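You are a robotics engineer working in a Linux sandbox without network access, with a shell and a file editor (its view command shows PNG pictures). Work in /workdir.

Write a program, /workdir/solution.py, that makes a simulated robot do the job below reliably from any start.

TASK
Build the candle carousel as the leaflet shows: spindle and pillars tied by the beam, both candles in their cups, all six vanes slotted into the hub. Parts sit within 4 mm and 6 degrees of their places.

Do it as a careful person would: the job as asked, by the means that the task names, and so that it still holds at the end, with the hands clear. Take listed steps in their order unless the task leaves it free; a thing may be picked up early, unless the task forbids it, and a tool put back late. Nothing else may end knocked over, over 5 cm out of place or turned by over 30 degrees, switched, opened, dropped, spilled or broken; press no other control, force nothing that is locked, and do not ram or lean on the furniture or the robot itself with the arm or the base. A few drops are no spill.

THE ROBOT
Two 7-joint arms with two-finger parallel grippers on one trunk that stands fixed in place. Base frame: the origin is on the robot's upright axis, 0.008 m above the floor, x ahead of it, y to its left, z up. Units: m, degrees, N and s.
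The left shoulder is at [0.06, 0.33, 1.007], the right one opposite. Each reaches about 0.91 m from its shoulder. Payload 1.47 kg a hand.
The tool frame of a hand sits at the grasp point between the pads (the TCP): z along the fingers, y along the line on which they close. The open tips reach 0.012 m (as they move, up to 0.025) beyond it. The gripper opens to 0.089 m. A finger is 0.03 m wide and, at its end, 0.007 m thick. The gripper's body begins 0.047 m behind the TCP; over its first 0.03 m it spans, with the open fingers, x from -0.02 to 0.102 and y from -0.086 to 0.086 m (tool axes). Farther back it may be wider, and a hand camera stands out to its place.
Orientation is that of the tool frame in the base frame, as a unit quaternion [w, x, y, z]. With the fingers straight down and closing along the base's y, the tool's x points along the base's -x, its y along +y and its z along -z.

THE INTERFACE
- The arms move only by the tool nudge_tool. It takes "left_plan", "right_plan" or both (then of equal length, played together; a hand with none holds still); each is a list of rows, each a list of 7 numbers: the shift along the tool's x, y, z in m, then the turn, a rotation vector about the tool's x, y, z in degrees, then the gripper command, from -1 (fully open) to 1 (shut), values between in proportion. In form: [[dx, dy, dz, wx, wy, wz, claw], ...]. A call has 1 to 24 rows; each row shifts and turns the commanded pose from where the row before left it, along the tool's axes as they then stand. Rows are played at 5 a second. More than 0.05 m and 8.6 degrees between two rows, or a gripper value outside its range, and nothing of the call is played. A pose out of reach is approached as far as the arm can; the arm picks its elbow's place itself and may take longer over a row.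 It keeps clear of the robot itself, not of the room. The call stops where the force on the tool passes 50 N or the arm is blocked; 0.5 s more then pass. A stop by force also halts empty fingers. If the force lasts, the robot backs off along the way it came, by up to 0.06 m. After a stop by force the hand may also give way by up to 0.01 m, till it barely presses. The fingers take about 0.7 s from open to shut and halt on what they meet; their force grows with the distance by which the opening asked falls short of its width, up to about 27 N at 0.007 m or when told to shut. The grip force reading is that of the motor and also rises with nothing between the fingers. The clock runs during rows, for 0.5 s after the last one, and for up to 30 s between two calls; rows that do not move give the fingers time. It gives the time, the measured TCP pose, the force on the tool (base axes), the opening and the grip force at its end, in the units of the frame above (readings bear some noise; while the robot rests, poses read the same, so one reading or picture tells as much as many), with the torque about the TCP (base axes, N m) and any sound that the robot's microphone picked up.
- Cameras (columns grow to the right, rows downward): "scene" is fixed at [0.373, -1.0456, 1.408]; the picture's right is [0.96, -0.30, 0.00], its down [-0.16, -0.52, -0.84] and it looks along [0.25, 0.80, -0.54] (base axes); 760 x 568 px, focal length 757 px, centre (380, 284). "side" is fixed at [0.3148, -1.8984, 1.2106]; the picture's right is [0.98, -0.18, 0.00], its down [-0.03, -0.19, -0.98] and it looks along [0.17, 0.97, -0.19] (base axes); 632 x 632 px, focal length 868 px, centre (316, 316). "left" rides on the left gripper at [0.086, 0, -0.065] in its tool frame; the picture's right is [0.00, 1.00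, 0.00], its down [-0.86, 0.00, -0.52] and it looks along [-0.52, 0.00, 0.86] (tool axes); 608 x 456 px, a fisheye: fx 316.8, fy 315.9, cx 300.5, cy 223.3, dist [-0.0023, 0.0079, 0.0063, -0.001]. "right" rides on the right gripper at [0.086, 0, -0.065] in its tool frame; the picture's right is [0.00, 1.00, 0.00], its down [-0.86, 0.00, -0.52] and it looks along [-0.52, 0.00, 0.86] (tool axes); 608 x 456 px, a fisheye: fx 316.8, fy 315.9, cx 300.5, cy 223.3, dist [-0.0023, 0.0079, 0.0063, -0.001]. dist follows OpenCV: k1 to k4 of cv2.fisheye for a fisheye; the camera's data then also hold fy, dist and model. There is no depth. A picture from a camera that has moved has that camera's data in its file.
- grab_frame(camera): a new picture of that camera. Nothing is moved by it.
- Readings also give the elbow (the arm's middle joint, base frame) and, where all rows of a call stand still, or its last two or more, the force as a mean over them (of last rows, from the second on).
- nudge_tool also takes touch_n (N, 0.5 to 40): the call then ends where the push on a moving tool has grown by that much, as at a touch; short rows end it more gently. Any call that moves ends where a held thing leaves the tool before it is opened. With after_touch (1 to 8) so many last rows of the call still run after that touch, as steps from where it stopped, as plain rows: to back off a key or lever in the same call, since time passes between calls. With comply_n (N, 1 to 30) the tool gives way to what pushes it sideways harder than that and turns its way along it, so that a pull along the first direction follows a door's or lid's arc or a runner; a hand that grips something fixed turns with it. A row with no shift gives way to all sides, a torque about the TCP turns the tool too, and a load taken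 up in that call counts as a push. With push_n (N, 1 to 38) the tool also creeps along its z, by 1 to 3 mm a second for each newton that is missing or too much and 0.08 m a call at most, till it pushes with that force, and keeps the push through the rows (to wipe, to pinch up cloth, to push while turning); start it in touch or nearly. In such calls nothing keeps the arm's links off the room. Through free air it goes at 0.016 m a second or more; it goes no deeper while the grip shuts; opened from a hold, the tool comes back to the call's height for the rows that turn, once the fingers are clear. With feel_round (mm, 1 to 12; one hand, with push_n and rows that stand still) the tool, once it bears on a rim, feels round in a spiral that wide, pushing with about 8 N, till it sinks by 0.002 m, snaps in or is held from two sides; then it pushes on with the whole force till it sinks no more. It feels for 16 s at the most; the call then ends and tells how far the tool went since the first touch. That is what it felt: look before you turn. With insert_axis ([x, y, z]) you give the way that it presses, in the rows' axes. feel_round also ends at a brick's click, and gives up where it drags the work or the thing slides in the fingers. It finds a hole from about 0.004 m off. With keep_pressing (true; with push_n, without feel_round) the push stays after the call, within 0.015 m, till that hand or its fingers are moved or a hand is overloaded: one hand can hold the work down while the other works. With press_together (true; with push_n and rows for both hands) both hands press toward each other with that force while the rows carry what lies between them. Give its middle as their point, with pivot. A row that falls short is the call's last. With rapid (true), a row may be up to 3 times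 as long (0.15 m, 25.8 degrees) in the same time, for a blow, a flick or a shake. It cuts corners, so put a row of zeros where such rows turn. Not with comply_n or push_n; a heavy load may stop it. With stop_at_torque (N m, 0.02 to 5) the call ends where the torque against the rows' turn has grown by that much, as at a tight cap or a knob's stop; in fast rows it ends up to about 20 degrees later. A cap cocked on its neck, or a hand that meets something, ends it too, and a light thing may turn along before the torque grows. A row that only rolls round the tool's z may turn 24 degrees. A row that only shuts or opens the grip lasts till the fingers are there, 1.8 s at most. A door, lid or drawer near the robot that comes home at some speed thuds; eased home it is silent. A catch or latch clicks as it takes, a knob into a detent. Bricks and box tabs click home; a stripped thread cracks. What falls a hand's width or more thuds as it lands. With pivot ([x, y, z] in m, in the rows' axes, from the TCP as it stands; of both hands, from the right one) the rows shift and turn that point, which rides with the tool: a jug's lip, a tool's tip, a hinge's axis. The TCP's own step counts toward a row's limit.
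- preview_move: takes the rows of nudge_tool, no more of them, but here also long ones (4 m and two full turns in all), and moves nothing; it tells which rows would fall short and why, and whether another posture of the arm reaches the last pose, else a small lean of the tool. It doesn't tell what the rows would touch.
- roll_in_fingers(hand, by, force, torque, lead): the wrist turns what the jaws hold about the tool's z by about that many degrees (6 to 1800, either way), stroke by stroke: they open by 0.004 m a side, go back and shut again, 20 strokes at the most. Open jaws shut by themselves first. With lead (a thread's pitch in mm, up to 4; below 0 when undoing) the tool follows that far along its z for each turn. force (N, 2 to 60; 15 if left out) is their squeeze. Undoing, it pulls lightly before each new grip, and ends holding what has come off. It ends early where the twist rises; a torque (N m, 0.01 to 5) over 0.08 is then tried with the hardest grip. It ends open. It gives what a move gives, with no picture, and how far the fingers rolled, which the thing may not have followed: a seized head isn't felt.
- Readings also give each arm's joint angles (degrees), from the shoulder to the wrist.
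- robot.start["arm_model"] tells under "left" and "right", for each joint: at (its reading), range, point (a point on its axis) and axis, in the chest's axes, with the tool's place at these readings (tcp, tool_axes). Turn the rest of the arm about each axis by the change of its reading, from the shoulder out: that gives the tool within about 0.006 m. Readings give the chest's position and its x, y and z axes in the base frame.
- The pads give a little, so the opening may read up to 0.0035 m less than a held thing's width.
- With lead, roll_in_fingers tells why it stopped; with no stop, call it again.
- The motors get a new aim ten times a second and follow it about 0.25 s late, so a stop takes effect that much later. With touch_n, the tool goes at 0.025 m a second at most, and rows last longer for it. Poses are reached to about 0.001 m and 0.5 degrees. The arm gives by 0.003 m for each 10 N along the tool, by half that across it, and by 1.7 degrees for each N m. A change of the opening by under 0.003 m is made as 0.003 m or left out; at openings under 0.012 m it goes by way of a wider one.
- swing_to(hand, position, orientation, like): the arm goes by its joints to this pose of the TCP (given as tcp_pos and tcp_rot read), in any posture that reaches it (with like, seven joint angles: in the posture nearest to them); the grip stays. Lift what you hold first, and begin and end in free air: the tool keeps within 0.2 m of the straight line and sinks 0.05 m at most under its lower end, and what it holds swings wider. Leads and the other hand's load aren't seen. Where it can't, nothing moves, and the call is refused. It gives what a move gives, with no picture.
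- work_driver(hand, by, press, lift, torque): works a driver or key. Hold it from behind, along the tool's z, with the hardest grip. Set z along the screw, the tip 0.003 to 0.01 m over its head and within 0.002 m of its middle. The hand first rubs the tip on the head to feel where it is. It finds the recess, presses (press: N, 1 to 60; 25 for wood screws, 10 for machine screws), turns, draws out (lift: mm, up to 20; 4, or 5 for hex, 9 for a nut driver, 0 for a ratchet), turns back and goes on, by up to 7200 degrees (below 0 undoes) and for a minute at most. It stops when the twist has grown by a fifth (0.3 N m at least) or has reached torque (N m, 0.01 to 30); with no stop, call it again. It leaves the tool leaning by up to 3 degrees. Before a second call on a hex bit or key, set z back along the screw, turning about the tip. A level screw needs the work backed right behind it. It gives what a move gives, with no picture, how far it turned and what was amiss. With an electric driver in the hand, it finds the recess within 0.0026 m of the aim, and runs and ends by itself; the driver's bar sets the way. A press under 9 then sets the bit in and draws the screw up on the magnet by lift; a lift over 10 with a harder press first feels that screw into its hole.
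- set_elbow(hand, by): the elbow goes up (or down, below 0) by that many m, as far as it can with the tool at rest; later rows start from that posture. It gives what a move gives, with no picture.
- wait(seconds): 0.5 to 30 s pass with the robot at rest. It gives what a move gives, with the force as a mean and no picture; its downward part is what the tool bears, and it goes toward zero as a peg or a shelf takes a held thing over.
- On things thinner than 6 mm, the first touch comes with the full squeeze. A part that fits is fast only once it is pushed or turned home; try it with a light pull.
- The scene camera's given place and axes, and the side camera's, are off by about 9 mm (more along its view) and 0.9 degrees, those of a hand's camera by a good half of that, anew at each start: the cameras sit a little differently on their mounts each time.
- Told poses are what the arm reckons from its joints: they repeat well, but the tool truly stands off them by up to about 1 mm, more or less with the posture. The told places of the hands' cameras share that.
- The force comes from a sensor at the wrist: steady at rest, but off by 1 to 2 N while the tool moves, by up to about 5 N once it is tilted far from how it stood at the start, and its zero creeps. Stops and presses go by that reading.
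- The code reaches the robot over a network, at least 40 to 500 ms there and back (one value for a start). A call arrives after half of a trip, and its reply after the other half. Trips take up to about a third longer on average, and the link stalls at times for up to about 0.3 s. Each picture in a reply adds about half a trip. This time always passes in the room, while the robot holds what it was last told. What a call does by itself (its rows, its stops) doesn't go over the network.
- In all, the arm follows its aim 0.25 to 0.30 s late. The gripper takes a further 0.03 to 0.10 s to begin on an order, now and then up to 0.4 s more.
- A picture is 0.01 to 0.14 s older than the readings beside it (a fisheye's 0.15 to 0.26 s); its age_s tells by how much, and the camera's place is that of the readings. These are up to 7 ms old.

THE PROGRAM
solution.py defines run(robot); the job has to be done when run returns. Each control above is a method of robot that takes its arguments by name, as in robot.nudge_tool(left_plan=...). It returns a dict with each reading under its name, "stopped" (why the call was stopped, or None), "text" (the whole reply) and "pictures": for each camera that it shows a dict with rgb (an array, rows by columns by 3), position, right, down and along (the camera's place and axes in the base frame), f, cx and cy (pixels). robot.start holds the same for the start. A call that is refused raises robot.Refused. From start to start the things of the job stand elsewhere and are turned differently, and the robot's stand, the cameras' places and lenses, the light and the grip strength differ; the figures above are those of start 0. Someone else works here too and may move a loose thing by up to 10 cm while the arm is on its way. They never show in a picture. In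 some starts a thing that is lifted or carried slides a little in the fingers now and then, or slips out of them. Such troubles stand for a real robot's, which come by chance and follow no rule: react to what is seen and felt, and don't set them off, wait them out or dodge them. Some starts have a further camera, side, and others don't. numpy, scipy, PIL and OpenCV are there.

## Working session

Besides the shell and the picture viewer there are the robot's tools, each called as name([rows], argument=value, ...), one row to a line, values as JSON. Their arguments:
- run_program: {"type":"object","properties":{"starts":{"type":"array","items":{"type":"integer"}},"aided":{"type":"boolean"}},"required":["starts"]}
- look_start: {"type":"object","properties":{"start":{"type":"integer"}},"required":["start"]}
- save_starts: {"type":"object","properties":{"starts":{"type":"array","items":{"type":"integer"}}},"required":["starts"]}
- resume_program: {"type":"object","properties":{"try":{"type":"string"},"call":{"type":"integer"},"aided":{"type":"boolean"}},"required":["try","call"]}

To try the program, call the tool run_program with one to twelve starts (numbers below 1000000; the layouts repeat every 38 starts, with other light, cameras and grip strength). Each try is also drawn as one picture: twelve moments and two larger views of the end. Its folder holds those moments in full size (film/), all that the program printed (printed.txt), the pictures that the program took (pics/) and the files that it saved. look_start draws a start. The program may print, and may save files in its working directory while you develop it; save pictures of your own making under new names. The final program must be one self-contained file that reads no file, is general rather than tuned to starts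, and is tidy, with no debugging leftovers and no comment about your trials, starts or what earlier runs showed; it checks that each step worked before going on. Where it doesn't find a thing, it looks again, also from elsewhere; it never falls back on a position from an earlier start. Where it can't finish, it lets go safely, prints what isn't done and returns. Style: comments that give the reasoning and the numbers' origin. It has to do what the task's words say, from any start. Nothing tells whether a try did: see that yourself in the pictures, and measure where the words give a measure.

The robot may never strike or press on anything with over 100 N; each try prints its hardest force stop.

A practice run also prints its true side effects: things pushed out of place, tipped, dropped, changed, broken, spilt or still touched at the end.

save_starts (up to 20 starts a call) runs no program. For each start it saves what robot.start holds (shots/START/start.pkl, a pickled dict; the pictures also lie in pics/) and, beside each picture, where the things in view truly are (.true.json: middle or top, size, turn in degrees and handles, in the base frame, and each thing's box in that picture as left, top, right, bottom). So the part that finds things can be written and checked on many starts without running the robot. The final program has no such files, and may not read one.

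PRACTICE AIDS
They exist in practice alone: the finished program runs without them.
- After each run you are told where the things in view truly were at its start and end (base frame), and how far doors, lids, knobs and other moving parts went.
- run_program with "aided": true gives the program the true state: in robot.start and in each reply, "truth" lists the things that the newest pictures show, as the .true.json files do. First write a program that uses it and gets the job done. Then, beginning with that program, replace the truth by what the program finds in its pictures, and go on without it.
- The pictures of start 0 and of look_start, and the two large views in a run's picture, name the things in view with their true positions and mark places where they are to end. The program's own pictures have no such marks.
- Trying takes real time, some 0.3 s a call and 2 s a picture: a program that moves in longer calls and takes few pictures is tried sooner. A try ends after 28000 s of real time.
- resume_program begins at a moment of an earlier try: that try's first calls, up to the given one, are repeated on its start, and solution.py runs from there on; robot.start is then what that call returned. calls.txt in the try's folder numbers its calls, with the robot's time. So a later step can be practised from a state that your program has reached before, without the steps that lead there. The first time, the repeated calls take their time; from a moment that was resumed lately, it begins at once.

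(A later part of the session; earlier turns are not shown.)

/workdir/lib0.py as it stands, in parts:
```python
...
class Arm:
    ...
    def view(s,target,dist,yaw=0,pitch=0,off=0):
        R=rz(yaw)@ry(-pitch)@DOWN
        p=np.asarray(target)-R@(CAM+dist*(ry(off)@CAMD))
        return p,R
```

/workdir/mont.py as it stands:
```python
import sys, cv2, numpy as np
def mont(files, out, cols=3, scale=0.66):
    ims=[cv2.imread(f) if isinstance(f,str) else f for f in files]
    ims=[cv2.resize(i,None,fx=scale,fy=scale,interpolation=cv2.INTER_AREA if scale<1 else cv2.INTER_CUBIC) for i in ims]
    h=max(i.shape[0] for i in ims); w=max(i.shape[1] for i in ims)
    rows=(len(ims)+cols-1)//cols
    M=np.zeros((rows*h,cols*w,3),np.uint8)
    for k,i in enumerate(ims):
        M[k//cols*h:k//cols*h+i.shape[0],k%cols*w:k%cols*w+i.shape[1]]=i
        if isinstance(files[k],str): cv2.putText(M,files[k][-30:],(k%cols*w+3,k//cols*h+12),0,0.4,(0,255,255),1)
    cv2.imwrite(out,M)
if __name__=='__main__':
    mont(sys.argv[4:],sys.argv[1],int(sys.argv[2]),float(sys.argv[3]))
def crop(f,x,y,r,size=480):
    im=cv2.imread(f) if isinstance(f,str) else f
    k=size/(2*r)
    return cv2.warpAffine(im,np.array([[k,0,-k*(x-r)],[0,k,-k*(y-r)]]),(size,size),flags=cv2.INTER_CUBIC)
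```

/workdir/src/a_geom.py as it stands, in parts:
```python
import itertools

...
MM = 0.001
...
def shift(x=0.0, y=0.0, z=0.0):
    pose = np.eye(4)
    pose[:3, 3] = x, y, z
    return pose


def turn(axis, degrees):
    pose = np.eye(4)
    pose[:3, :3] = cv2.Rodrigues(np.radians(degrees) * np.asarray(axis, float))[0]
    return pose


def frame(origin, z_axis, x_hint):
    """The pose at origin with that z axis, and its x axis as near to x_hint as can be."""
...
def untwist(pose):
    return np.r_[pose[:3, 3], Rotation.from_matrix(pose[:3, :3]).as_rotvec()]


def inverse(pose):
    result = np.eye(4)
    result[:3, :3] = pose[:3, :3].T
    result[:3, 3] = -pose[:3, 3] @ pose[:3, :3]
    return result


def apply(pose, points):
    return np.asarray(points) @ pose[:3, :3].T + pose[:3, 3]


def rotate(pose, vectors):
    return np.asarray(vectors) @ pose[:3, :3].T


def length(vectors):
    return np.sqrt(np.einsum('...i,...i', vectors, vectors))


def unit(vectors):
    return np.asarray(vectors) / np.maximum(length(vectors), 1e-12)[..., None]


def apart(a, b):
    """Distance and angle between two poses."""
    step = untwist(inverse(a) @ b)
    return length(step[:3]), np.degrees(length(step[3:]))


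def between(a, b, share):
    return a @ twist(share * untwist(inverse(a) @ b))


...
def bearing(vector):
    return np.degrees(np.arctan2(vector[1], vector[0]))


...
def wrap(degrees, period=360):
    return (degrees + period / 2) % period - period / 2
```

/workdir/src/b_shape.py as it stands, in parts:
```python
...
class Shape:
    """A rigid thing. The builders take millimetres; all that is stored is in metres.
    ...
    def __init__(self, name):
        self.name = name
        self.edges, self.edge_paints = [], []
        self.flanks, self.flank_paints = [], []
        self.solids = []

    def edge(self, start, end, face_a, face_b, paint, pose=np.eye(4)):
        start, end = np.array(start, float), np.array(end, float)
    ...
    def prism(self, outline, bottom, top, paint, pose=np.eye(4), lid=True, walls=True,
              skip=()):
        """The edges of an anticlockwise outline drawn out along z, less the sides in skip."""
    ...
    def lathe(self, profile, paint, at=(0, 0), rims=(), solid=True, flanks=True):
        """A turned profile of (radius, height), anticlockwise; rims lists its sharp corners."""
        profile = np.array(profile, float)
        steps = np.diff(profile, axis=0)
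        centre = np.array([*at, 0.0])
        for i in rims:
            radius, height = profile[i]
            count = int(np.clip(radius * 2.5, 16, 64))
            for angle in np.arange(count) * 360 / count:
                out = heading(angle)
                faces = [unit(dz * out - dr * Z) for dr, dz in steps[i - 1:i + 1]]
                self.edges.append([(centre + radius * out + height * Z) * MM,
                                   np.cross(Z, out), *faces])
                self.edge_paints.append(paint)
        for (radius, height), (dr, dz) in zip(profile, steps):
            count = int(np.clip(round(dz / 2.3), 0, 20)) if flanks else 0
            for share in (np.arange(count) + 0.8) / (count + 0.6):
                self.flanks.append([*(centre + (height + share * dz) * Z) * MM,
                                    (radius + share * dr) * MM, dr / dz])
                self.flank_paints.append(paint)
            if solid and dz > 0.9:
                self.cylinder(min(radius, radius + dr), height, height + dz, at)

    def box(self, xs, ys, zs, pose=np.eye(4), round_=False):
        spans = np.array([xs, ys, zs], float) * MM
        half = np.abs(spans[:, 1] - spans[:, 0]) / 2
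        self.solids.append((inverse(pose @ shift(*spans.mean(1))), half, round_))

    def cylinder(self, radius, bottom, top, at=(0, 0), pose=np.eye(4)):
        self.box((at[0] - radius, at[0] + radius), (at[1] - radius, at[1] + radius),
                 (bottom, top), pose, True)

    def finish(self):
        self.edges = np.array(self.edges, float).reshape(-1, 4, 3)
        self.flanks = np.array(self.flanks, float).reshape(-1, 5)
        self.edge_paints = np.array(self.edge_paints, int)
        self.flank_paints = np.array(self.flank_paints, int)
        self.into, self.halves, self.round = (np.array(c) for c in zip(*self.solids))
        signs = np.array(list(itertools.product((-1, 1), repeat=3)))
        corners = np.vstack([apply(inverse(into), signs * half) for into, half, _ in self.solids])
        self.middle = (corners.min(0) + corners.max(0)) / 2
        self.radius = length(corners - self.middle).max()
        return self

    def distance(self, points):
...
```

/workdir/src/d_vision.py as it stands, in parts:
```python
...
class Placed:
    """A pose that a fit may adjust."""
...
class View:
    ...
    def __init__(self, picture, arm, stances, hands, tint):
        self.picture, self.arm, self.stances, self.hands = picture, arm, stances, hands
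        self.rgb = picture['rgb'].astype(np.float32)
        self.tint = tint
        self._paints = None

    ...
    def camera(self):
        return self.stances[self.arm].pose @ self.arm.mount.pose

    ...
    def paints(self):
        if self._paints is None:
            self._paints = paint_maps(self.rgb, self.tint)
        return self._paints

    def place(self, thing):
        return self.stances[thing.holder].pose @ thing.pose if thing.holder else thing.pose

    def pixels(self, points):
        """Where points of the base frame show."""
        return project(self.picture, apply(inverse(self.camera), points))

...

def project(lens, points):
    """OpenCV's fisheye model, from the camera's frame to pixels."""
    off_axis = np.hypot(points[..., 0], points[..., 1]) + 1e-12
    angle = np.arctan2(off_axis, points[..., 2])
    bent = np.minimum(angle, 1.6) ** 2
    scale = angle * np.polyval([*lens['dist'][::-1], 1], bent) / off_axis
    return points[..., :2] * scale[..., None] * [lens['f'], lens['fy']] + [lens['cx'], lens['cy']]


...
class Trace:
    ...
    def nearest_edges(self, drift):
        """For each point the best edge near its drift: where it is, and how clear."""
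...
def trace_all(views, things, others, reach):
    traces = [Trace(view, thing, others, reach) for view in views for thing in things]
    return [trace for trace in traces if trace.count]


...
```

View /workdir/v/a.png

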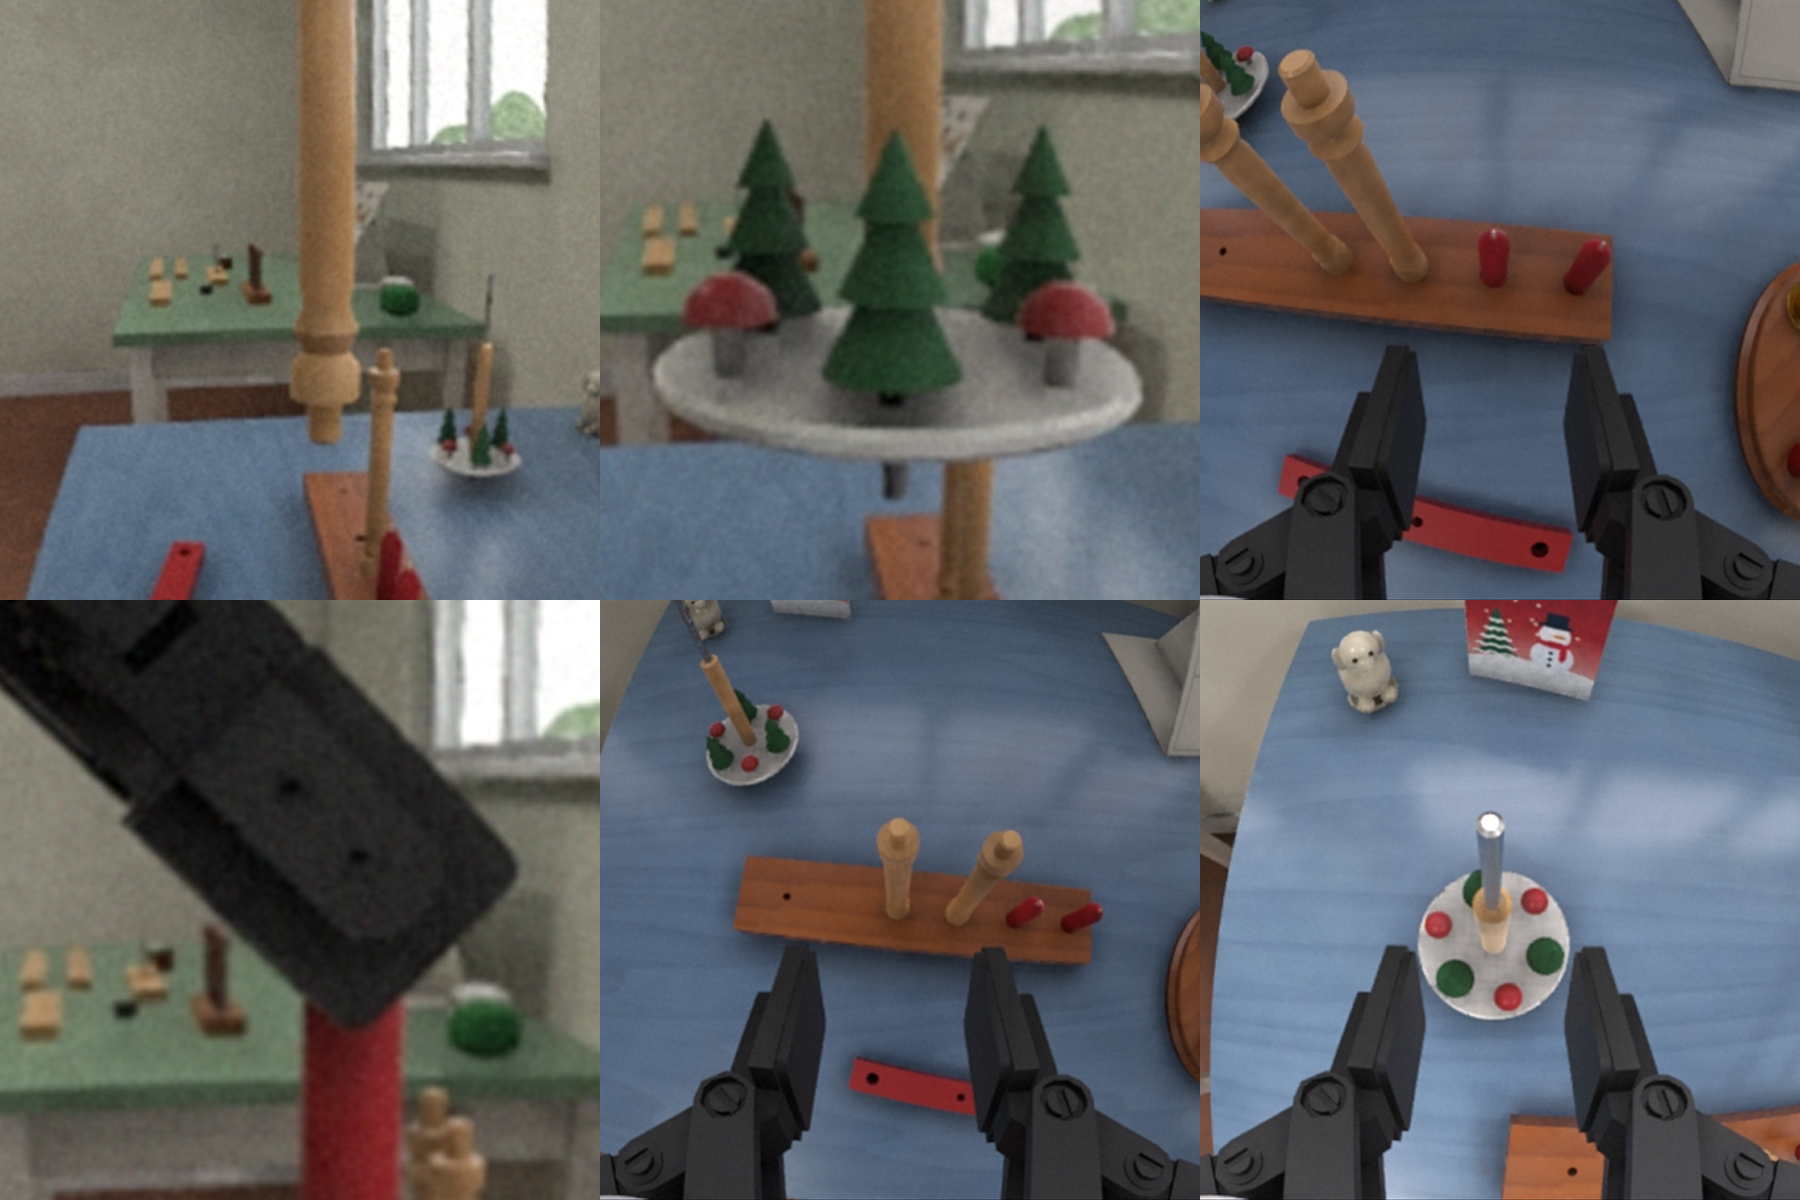

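```bash
cd /workdir && mkdir -p old && cp src/*.py old/ && mv ex?.py t?.py sfm.py lib0.py models0.py o?.txt cal.pkl D.json dev.py old/ && python - <<'E'
s=open('src/b_shape.py').read()
s=s.replace("""        self.solids = []

    def edge""","""        self.solids, self.solid_paints = [], []

    def edge""")
s=s.replace("self.cylinder(min(radius, radius + dr), height, height + dz, at)","self.cylinder(min(radius, radius + dr), height, height + dz, paint, at)")
s=s.replace("def box(self, xs, ys, zs, pose=np.eye(4), round_=False):","def box(self, xs, ys, zs, paint, pose=np.eye(4), round_=False):")
s=s.replace("""half, round_))

    def cylinder(self, radius, bottom, top, at=(0, 0), pose=np.eye(4)):""","""half, round_))
        self.solid_paints.append(paint)

    def slab(self, xs, ys, zs, paint, pose=np.eye(4)):
        \"\"\"A box with all its edges.\"\"\"
        self.prism([(xs[0], ys[0]), (xs[1], ys[0]), (xs[1], ys[1]), (xs[0], ys[1])], *zs, paint, pose)
        self.box(xs, ys, zs, paint, pose)

    def cylinder(self, radius, bottom, top, paint, at=(0, 0)):""")
s=s.replace("(bottom, top), pose, True)","(bottom, top), paint, round_=True)")
s=s.replace("""        self.radius = length(corners - self.middle).max()
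        return self
""","""        self.extent = (corners.max(0) - corners.min(0)) / 2
        self.radius = length(corners - self.middle).max()
        self.balls = np.vstack([self.fill(*solid) for solid in self.solids])
        return self

    @staticmethod
    def fill(into, half, round_):
        \"\"\"Balls (x, y, z, radius) that stand for a solid; they bulge a little to cover its edges.\"\"\"
        radius = max(half.min(), 3 * MM)
        lines = [np.linspace(-room, room, 1 + int(np.ceil(room / (0.75 * radius))))
                 for room in np.maximum(half - radius, 0)]
        centres = np.array(list(itertools.product(*lines)))
        if round_:
            centres = centres[length(centres[:, :2]) <= max(half[0] - 0.5 * radius, 0)]
        return np.c_[apply(inverse(into), centres), np.full(len(centres), 1.25 * radius)]
""")
open('src/b_shape.py','w').write(s)
s=open('src/d_vision.py').read()
s=s.replace("""        self.rgb = picture['rgb'].astype(np.float32)
""","""        # Light blurs before the camera's gamma is put on, so edges are found with that undone.
        self.rgb = 81 * (picture['rgb'].astype(np.float32) / 130) ** 1.6
""").replace("paint_maps(self.rgb, self.tint)","paint_maps(self.picture['rgb'], self.tint)")
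open('src/d_vision.py','w').write(s)
E
cat > src/c_parts.py <<'E'


# ======================================================================================
# The parts: paints, measures (mm, taken from close pictures) and ways to hold them
# ======================================================================================

ANY, RED, WOOD, BROWN, BRASS, WHITE, GREEN, BLACK, BLUE = range(9)


def ramp(values, zero, one):
    return np.clip((values - zero) / (one - zero), 0, 1)


def paint_maps(rgb, tint):
    rgb = rgb.astype(np.float32)
    l=np.log(cv2.GaussianBlur(rgb,(0,0),0.7)+6); a=l[...,0]-l[...,1]-tint[0]; b=l[...,2]-l[...,1]-tint[1]; v=rgb.max(2)
    m=[np.full(a.shape,.7),ramp(a,.3,.6)*ramp(b+.2*a,-.15,0),ramp(b,-.1,-.22)*ramp(a,.05,.12)*ramp(a+.6*b,.2,.1),ramp(a,.1,.25)*ramp(b,.05,-.1),ramp(b,-.3,-.6)*ramp(a+.6*b,.1,-.1),ramp(np.hypot(a,b),.2,.1)*ramp(v,60,100),ramp(a,-.1,-.25)*ramp(b,0,-.15),ramp(v,90,60),ramp(b-a,.1,.25)]
    return np.array(m,np.float32)


SOCKET_SPAN, CUP_SPAN = 68, 71            # from the base's middle, along its x and its y
PLATE_TOP, SOCKET_TOP, BEARING_TOP = 18.7, 34, 38
PEG, PILLAR_LENGTH, SPINDLE_LENGTH = 12, 166, 200
BEAM_HEIGHT = 13
HUB_FLAT, HUB_HEIGHT = 26, 22
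VANE_HALF = 5.9                           # half the height and width of a vane's root
BLADE_TWIST = 35
RAIL_HEIGHT, RAIL_PITCH = 26, 46


def mirrored(half):
    """An outline from its half at negative y."""
    return half + [(x, -y) for x, y in half[::-1] if y]


def base_shape():
    shape = Shape('base')
    shape.lathe([(0, 3), (97, 3), (97, 9.6), (91.7, 9.6), (91.7, PLATE_TOP), (0, PLATE_TOP)],
                BROWN, rims=(1, 2, 4), flanks=False)
    for side in (-1, 1):
        shape.lathe([(11.8, PLATE_TOP), (11.8, 33.7), (5, 33.7), (5, PLATE_TOP)],
                    RED, (side * SOCKET_SPAN, 0), rims=(1, 2))
        shape.lathe([(16.4, PLATE_TOP), (16.4, 24.2), (10, 24.2), (10, 33.8), (7.7, 33.8)],
                    BRASS, (0, side * CUP_SPAN), rims=(1, 3))
    shape.lathe([(8.8, PLATE_TOP), (8.8, BEARING_TOP), (3, BEARING_TOP)], BRASS, rims=(1,))
    return shape.finish()


def spindle_shape():
    shape = Shape('spindle')
    shape.lathe([(0, 0), (2.4, 0), (2.4, 23.3)], ANY, rims=(1,))
    shape.lathe([(0, 23.3), (43.8, 23.3), (43.8, 27.7), (0, 27.7)], WHITE, rims=(1, 2))
    shape.lathe([(6.5, 27.7), (6.5, 133.5), (0, 133.5)], WOOD, rims=(1,))
    shape.lathe([(2.5, 133.5), (2.5, 199.6), (0, 199.6)], ANY, rims=(1,))
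    # The figures on the disc may stand any way round, so they count as one drum.
    shape.cylinder(38, 33, 46, ANY)
    shape.cylinder(32, 46, 72, ANY)
    return shape.finish()


def pillar_shape():
    shape = Shape('pillar')
    foot = [(0, 0.3), (4.45, 0.3), (4.45, 12.3), (9, 12.3), (9, 20), (6.4, 25), (8.3, 30), (7, 35)]
    shape.lathe(foot + [(r, PILLAR_LENGTH - z) for r, z in foot[::-1]], WOOD, rims=(1, 3, 12, 14))
    return shape.finish()


def candle_shape():
    shape = Shape('candle')
    shape.lathe([(0, 0), (6.9, 0), (6.9, 63.6), (1, 72), (0, 72)], RED, rims=(1,))
    return shape.finish()


def beam_shape():
    shape = Shape('beam')
    shape.slab((-83.9, 83.9), (-11.95, 11.95), (0.1, BEAM_HEIGHT - 0.1), RED)
    for x, radius in ((-SOCKET_SPAN, 4.7), (0, 2.9), (SOCKET_SPAN, 4.7)):
        shape.lathe([(11, BEAM_HEIGHT), (radius, BEAM_HEIGHT), (radius, 0), (11, 0)],
                    RED, (x, 0), rims=(1, 2))
    return shape.finish()


SLOT = mirrored([(0, -2.9), (-3.7, -2.9), (-3.7, -5.3), (-10.3, -5.3)])


def hub_shape():
    shape = Shape('hub')
    half_side = HUB_FLAT * np.tan(np.pi / 6)
    side = np.array([(0, -half_side)] + SLOT) + [HUB_FLAT, 0]
    outline = np.vstack([side @ turn(Z, 60 * k)[:2, :2].T for k in range(6)])
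    shape.prism(outline, 0, HUB_HEIGHT, RED, walls=False)
    shape.prism(outline[::len(side)], 0, HUB_HEIGHT, RED, lid=False)
    shape.lathe([(3, 10), (3, 0), (10, 0)], RED, rims=(1,))
    for k in range(3):
        shape.box((-HUB_FLAT, HUB_FLAT), (-half_side, half_side), (0, HUB_HEIGHT), RED, turn(Z, 60 * k))
    return shape.finish()


def vane_shape():
    """The origin lies in the slot's mouth, x runs to the blade's tip."""
    shape = Shape('vane')
    heights = (-VANE_HALF, VANE_HALF)
    shape.prism(mirrored([(-9.7, -4.78), (-4, -4.78), (-4, -2.53), (0.6, -2.53)]), *heights,
                WOOD, skip=(3,))
    shape.prism(mirrored([(0.6, -2.53), (0.6, -VANE_HALF), (24, -VANE_HALF)]), -5.65, 5.65,
                WOOD, skip=(5,))
    shape.box((-9.7, -4), (-4.78, 4.78), heights, WOOD)
    shape.box((-5, 2), (-2.53, 2.53), heights, WOOD)
    shape.box((0.6, 24), heights, (-5.65, 5.65), WOOD)
    blade = turn(X, BLADE_TWIST)
    shape.prism(mirrored([(24, -7.8), (74.2, -19.7), (82, -11.9), (84.1, 0)]), -1.2, 1.2,
                WOOD, blade, skip=(6,))
    for start, end, half_width in ((23, 82, 7.6), (35, 82, 10.4), (48, 80, 13.5), (61, 77, 16.6)):
        shape.box((start, end), (-half_width, half_width), (-1.2, 1.2), WOOD, blade)
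    return shape.finish()


def rail_shape():
    """The slots open in the face at x = 0."""
    shape = Shape('rail')
    corners = [(0, 138), (-40, 138), (-40, -138), (0, -138)]
    slots = [(x, y + (k - 2.5) * RAIL_PITCH) for k in range(6) for x, y in SLOT]
    shape.prism(corners + slots, 0, RAIL_HEIGHT, BROWN, walls=False)
    shape.prism(corners, 0, RAIL_HEIGHT, BROWN, lid=False)
    shape.box((-40, 0), (-138, 138), (0, RAIL_HEIGHT - 1), BROWN)
    return shape.finish()


def block_shape():
    shape = Shape('block')
    shape.slab((-140, 140), (-30, 30), (0, 23), BROWN)
    return shape.finish()


def leaflet_shape():
    """A tent of card whose printed side faces -y."""
    shape = Shape('leaflet')
    shape.slab((-210, 210), (0, 3), (0, 281), WHITE, shift(y=-96 * MM) @ turn(X, -20))
    shape.box((-210, 210), (-3, 0), (0, 281), ANY, shift(y=96 * MM) @ turn(X, 20))
    return shape.finish()


def finger_root(gap):
    """A finger hangs on a 55 mm link, so it comes forward as it shuts (mm along the tool's z)."""
    return -90.9 + np.sqrt(55 ** 2 - (gap / 2 - 9) ** 2)


FINGER_LENGTH, FINGER_HALF = 59.5, 15


@functools.lru_cache(64)
def hand_shape(gap):
    """The gripper in the tool frame at an opening in mm, with its camera and the last link."""
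    shape = Shape('hand')
    y, z = gap / 2, finger_root(gap)
    for side in (turn(Z, 0), turn(Z, 180)):
        finger = side @ shift(0, (y + 0.1) * MM, z * MM)
        pad = [(-14.6, 24), (14.6, 24), (14.6, 57.4), (12.6, 59.4), (-12.6, 59.4), (-14.6, 57.4)]
        shape.prism(pad, -6.8, 0, BLACK, finger @ turn(X, 90), walls=False, skip=(0, 2, 4))
        for x in (-1, 1):
            shape.edge((16 * x, 6.8, 47), (16 * x, 6.8, 57), x * X, Y, BLACK, finger)
            shape.edge((15.3 * x, 2, 59), (15.3 * x, 7, 59), x * X, Z, BLACK, finger)
            shape.edge((14 * x, 8, 43.45), (14 * x, 11, 43.45), x * X, Z, BLACK, finger)
        shape.box((-14.6, 14.6), (0, 6.8), (36, 58.8), BLACK, finger)
        shape.box((-14, 14), (0.5, 11.5), (15, 43.4), BLACK, finger)
        shape.box((-16, 16), (3, 22), (6, 24), BLACK, finger)
        shape.box((-12, 12), (12, 34), (-8, 12), BLACK, finger)
        for start, end, half_width in (((0, 35, -91), (0, y + 26, z), 7),
                                       ((0, 20, -76), (0, y + 11, z + 15), 16)):
            link = side @ frame(np.array(start) * MM, np.subtract(end, start), X)
            shape.box((-half_width, half_width), (-7, 7), (0, 55), BLACK, link)
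    shape.box((-21, 21), (-50, 50), (-110, -47), WHITE)
    shape.box((-32, 32), (-48, 48), (-150, -88), WHITE)
    shape.cylinder(40, -290, -135, WHITE)
    shape.box((-62, -30), (-16, 16), (-114, -72), BLACK)
    shape.finish()
    # The camera and its stalk are there to be kept clear of; they hide nothing from the camera.
    stalk = np.array([(93, 0, -75, 27), (68, 0, -102, 13), (50, 0, -118, 13)]) * MM
    shape.balls = np.vstack([shape.balls, stalk])
    return shape


BASE, SPINDLE, PILLAR, CANDLE = base_shape(), spindle_shape(), pillar_shape(), candle_shape()
BEAM, HUB, VANE = beam_shape(), hub_shape(), vane_shape()
RAIL, BLOCK, LEAFLET = rail_shape(), block_shape(), leaflet_shape()

DOWN = turn(X, 180)    # fingers down, camera toward +x
E
sed -i 's/^import itertools/import functools\nimport itertools/' src/a_geom.py
cat > src/f_arm.py <<'E'


# ======================================================================================
# An arm: its joints, and the rows that move it
# ======================================================================================

class Mishap(Exception):
    """A step did not go as planned; the message says what was seen or felt."""


class Arm:
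    OPEN = 88.9    # mm

    def __init__(self, robot, name):
        self.robot, self.name = robot, name
        start = robot.start
        model = start['arm_model'][name]
        chest = frame(start['chest position'], *np.array(start['chest axes'])[[2, 0]])
        self.model_angles, self.limits = np.array(model['at']), np.array(model['range'])
        self.points, self.axes = apply(chest, model['point']), unit(rotate(chest, model['axis']))
        self.model_tool = chest @ frame(model['tcp'], *np.array(model['tool_axes'])[[2, 0]])
        self.shoulder = self.points[0]
        self.side = np.sign(self.shoulder[1])
        self.read(start)
        self.aim, self.asked_gap = self.pose, self.OPEN
        self.told_mount = inverse(self.pose) @ told_camera(start['pictures'][name])
        self.mount = Placed(self.told_mount)
        self.tint = np.zeros(2)
        self.load = None

    def read(self, reply):
        w, *xyz = reply[self.name + '_tcp_rot']
        self.pose = shift(*reply[self.name + '_tcp_pos'])
        self.pose[:3, :3] = Rotation.from_quat([*xyz, w]).as_matrix()
        self.angles = np.array(reply[self.name + '_joint angles'])
        self.force = np.array(reply[self.name + '_ft_force'])
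        self.gap = reply[self.name + '_finger_gap'] / MM

    # ---- joints ----

    def forward(self, angles):
        """For rows of joint angles: the tool's poses, and each joint's point and axis."""
        poses = np.tile(np.eye(4), (len(angles), 1, 1))
        points, axes = np.empty((2, len(angles), 7, 3))
        turns = np.radians(angles - self.model_angles)[:, :, None, None]
        for j, (point, axis) in enumerate(zip(self.points, self.axes)):
            rotation = poses[:, :3, :3]
            points[:, j], axes[:, j] = rotation @ point + poses[:, :3, 3], rotation @ axis
            cross = np.array([[0, -axis[2], axis[1]], [axis[2], 0, -axis[0]], [-axis[1], axis[0], 0]])
            rotation = rotation @ (np.eye(3) + np.sin(turns[:, j]) * cross
                                   + (1 - np.cos(turns[:, j])) * (cross @ cross))
            poses[:, :3, :3], poses[:, :3, 3] = rotation, points[:, j] - rotation @ point
        return poses @ self.model_tool, points, axes

    def first_guess(self, poses):
        """Postures with the elbow up, the arm turned toward each pose and the hand rolled to suit."""
        angles = np.tile([0.0, 5, 0, 115, 0, 50, 0], (len(poses), 1))
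        ahead = bearing(self.forward(angles[:1])[0][0, :3, 3] - self.shoulder)
        wrists = poses[:, :3, 3] - 0.25 * poses[:, :3, 2] - self.shoulder
        angles[:, 0] = wrap(bearing(wrists.T) - ahead) * np.sign(self.axes[0, 2])
        tools, _, axes = self.forward(angles)
        rest = tools[:, :3, :3].transpose(0, 2, 1) @ poses[:, :3, :3]
        roll = np.degrees(np.arctan2(rest[:, 1, 0] - rest[:, 0, 1], rest[:, 0, 0] + rest[:, 1, 1]))
        angles[:, 6] = roll * np.sign((axes[:, 6] * tools[:, :3, 2]).sum(1))
        return angles

    def solve(self, poses, near=None, rounds=20):
        """Joint angles for poses by damped least squares, and by how much (m) each falls short."""
        angles = self.first_guess(poses) if near is None else np.broadcast_to(near, (len(poses), 7))
        lever = 0.2    # m that a radian counts for
        for _ in range(rounds):
            tools, points, axes = self.forward(angles)
            turned = Rotation.from_matrix(poses[:, :3, :3] @ tools[:, :3, :3].transpose(0, 2, 1))
            miss = np.c_[poses[:, :3, 3] - tools[:, :3, 3], lever * turned.as_rotvec()]
            moves = np.concatenate([np.cross(axes, tools[:, None, :3, 3] - points), lever * axes], 2)
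            # What freedom is left keeps the elbow up and the forearm and the hand unrolled.
            ease = -np.radians(angles) * [0, 0, 0.3, 0, 0.03, 0, 0.01]
            wanted = miss - np.einsum('nj,njk->nk', ease, moves)
            normal = moves.transpose(0, 2, 1) @ moves + 1e-4 * np.eye(6)
            step = np.degrees(ease + (moves @ np.linalg.solve(normal, wanted[..., None]))[..., 0])
            step /= np.maximum(np.abs(step).max(1, keepdims=True) / 25, 1)
            angles = np.clip(angles + step, self.limits[:, 0] + 4, self.limits[:, 1] - 4)
        return angles, length(miss)

    def strain(self, angles):
        """How awkward postures are: near a joint's limit, stretched out, or with the wrist rolled."""
        room = np.minimum(angles - self.limits[:, 0], self.limits[:, 1] - angles)
        cramped = (ramp(room, np.array([40, 40, 40, 25, 50, 30, 50]), 0) ** 2).sum(1)
        return 3 * cramped + 3 * ramp(angles[:, 3], 60, 25) ** 2 + (angles[:, 4] / 130) ** 2

    def link_balls(self, angles):
        """Balls (x, y, z, radius) along the upper arm and the forearm, for rows of joint angles."""
        _, points, axes = self.forward(angles)
        wrist, elbow = points[:, 4], points[:, 3]
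        # The forearm runs along the fifth joint's axis, which passes beside the elbow.
        crook = wrist + axes[:, 4] * ((elbow - wrist) * axes[:, 4]).sum(1, keepdims=True)
        centres = np.concatenate([np.linspace(points[:, 0], elbow, 4, axis=1),
                                  np.linspace(crook, wrist, 7, axis=1)], 1)
        return np.concatenate([centres, np.full((*centres.shape[:2], 1), 0.075)], 2)

    # ---- moving ----

    def play(self, poses, gap=None, **options):
        """Lead the tool through poses, a row each. Returns why it stopped early, or None."""
        self.asked_gap = self.asked_gap if gap is None else min(gap, self.OPEN)
        claw = 1 - 2 * self.asked_gap / self.OPEN
        for first in range(0, len(poses), 24):
            rows = []
            for pose in poses[first:first + 24]:
                step = untwist(inverse(self.aim) @ pose)
                rows.append(np.r_[step[:3], np.degrees(step[3:]), claw].tolist())
                self.aim = pose
            reply = self.robot.nudge_tool(**{self.name + '_plan': rows}, **options)
            self.read(reply)
            distance, angle = apart(self.aim, self.pose)
            if reply['stopped'] or distance > 3 * MM or angle > 1.5:
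                self.aim = self.pose
            if reply['stopped']:
                return reply['stopped']
        return None

    def line(self, goal, step, start=None):
        """Poses along the straight line to goal, at most step (mm) and 8 degrees apart."""
        start = self.aim if start is None else start
        distance, angle = apart(start, goal)
        count = max(1, int(np.ceil(max(distance / (step * MM), angle / min(8, step)))))
        return [between(start, goal, (i + 1) / count) for i in range(count)]

    def glide(self, goal, step=20, **options):
        return self.play(self.line(goal, step), **options)
E
python - <<'E'
s=open('/workdir/src/d_vision.py').read()
s=s.replace('''def project(lens''','''def told_camera(picture):
    return frame(picture['position'], np.array(picture['along']), np.array(picture['right']))


def project(lens''')
open('/workdir/src/d_vision.py','w').write(s)
E
cat > dev.py <<'E'
import pickle,json,types,time,glob,sys,os
for f in sorted(glob.glob('/workdir/src/*.py')): exec(compile(open(f).read(),f,'exec'))
from mont import mont,crop
from truth import truth
np.set_printoptions(precision=2,suppress=True,linewidth=200)
def mmdeg(T): return untwist(T)*[1e3,1e3,1e3,57.3,57.3,57.3]
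def fake(s): return types.SimpleNamespace(start=pickle.load(open(f'/workdir/shots/{s%38}/start.pkl','rb')))
def draw(view,things,box=None,others=(),size=600):
    tr=trace_all([view],things,others,2)
    px=[view.pixels(apply(view.place(t.thing),t.points)) for t in tr]
    if box is None:
        a=np.vstack(px) if px else np.array([[0,0],[608,456]]); c=(a.min(0)+a.max(0))/2; r=(a.max(0)-a.min(0)).max()/2+12; box=(c[0],c[1],r)
    x,y,r=box; k=size/2/r
    im=crop(view.picture['rgb'][...,::-1].copy(),x,y,r,size)
    for t,p in zip(tr,px):
        pl,cl=t.nearest_edges(np.zeros(t.count))
        for q,e,c in zip(p,pl,cl):
            cv2.circle(im,tuple(int(v) for v in np.round((q-[x-r,y-r])*k*16)),int(np.clip(6*k,6,20)),(0,255,0) if abs(e)<.5 and c>.2 else (0,255,255) if abs(e)<1 and c>.1 else (255,0,255),-1,cv2.LINE_AA,4)
    return im
E
OMP_NUM_THREADS=1 python -c "
from dev import *
L=pickle.load(open('runs/006_start3/log.pkl','rb'))
A={h:Arm(fake(3),h) for h in ('left','right')}
for i in (0,1,2,3,4,5,6,7,14,17,18,19,21,25,32):
    l=L[i];a=A[l['hand']];a.read(l['rep']);q,m=a.solve(a.pose[None]);print(i,mmdeg(inverse(a.pose)@a.forward(a.angles[None])[0][0]),a.angles.round(),q[0].round(),m*1e3,a.strain(q))
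t=time.time();a.solve(np.tile(a.pose,(500,1,1)));print(time.time()-t)
t=time.time();a.solve(np.tile(a.pose,(1,1,1)));print(time.time()-t)
t=time.time();h=hand_shape(20);print(time.time()-t,[(s.name,len(s.balls)) for s in (h,SPINDLE,PILLAR,CANDLE,BEAM,HUB,VANE,BASE)])
"
```

```text
0 [-0.5   0.6   0.78 -0.06 -0.11  0.01] [ 16.  20.  29. 113. -38.  40.  70.] [ 45.  18.  -2. 114. -23.  35.  61.] [0.02] [0.03]
1 [ 0.21 -0.16  0.12  0.05 -0.05  0.05] [  2.  41.  45.  87. -31.  65. -27.] [ 35.  32.   1.  88.  -0.  60. -45.] [0.01] [0.]
2 [-0.48 -0.2  -0.28  0.04 -0.07 -0.  ] [ 26.  38.  17.  80. -12.  64. 115.] [ 39.  37.  -1.  80.   1.  63. 108.] [0.01] [0.]
3 [ 0.71 -0.35 -0.08  0.04  0.04  0.03] [  41.   12.    4.  139. -137.   31.  155.] [  43.   12.    2.  139. -137.   31.  156.] [0.12] [2.42]
4 [ 0.53 -0.67 -0.09  0.05  0.05 -0.02] [  6.  10.  30. 127. -32.  32.  60.] [ 36.   8.  -1. 128. -23.  29.  54.] [0.02] [0.03]
5 [-0.93 -0.56  0.18  0.03 -0.06 -0.18] [ -7.  30.  41. 100. -23.  59. -37.] [ 28.  24.   1. 101.  -0.  55. -52.] [0.01] [0.]
6 [ 0.3  -0.36  0.64  0.05 -0.03  0.01] [ 19.  28.  15.  96.  -8.  58. 107.] [ 33.  27.  -1.  96.   0.  57. 102.] [0.01] [0.]
7 [ 0.24 -0.66 -0.1   0.06 -0.02 -0.04] [  30.    5.    6.  149. -154.   30.  166.] [-67. -92.  96. 157. -32. -68. 105.] [0.38] [0.54]
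14 [-0.29  0.14 -0.29  0.09  0.02  0.03] [ 100.  -83.  -89.  152.   57.   13. -143.] [   4.    4.   -0.  150.  105.   88. -154.] [0.04] [1.69]
17 [-0.01 -0.02 -0.14 -0.04 -0.    0.08] [  1. -29.  -0. 168.   7.  -4.  -7.] [  1. -29.  -1. 168.   3.  -4.  -4.] [0.01] [0.65]
18 [-0.06 -0.31  0.02  0.03 -0.02 -0.05] [  6. -13.  -5. 163.   6. -15.  -6.] [  1. -13.  -2. 163.  -1. -15.  -0.] [0.04] [0.25]
19 [ 0.17  0.18 -0.18 -0.05 -0.01  0.04] [  38.   19.  -31.  148.  114.  103. -161.] [   7.   17.    0.  147.  109.   95. -164.] [0.05] [2.54]
21 [ 0.17  0.09 -0.2  -0.05 -0.01  0.04] [  38.   19.  -31.  148.  114.  103. -161.] [   7.   17.    0.  147.  109.   95. -164.] [0.05] [2.54]
25 [ 0.17 -0.37  0.01  0.02  0.05  0.  ] [-12.  14.  38. 159.  38. -41. -18.] [-91. -53.  93. 157. -46. -47.  79.] [0.38] [0.13]
32 [-0.39 -0.32 -0.18  0.04  0.03 -0.04] [-23.  18.  16. 118.  84.   2. -93.] [-49.  22.  43. 124.  52.  -7. -68.] [0.7] [0.16]
0.07073378562927246
0.009917259216308594
0.006348133087158203 [('hand', 170), ('spindle', 396), ('pillar', 69), ('candle', 8), ('beam', 54), ('hub', 18), ('vane', 199), ('base', 1840)]
```

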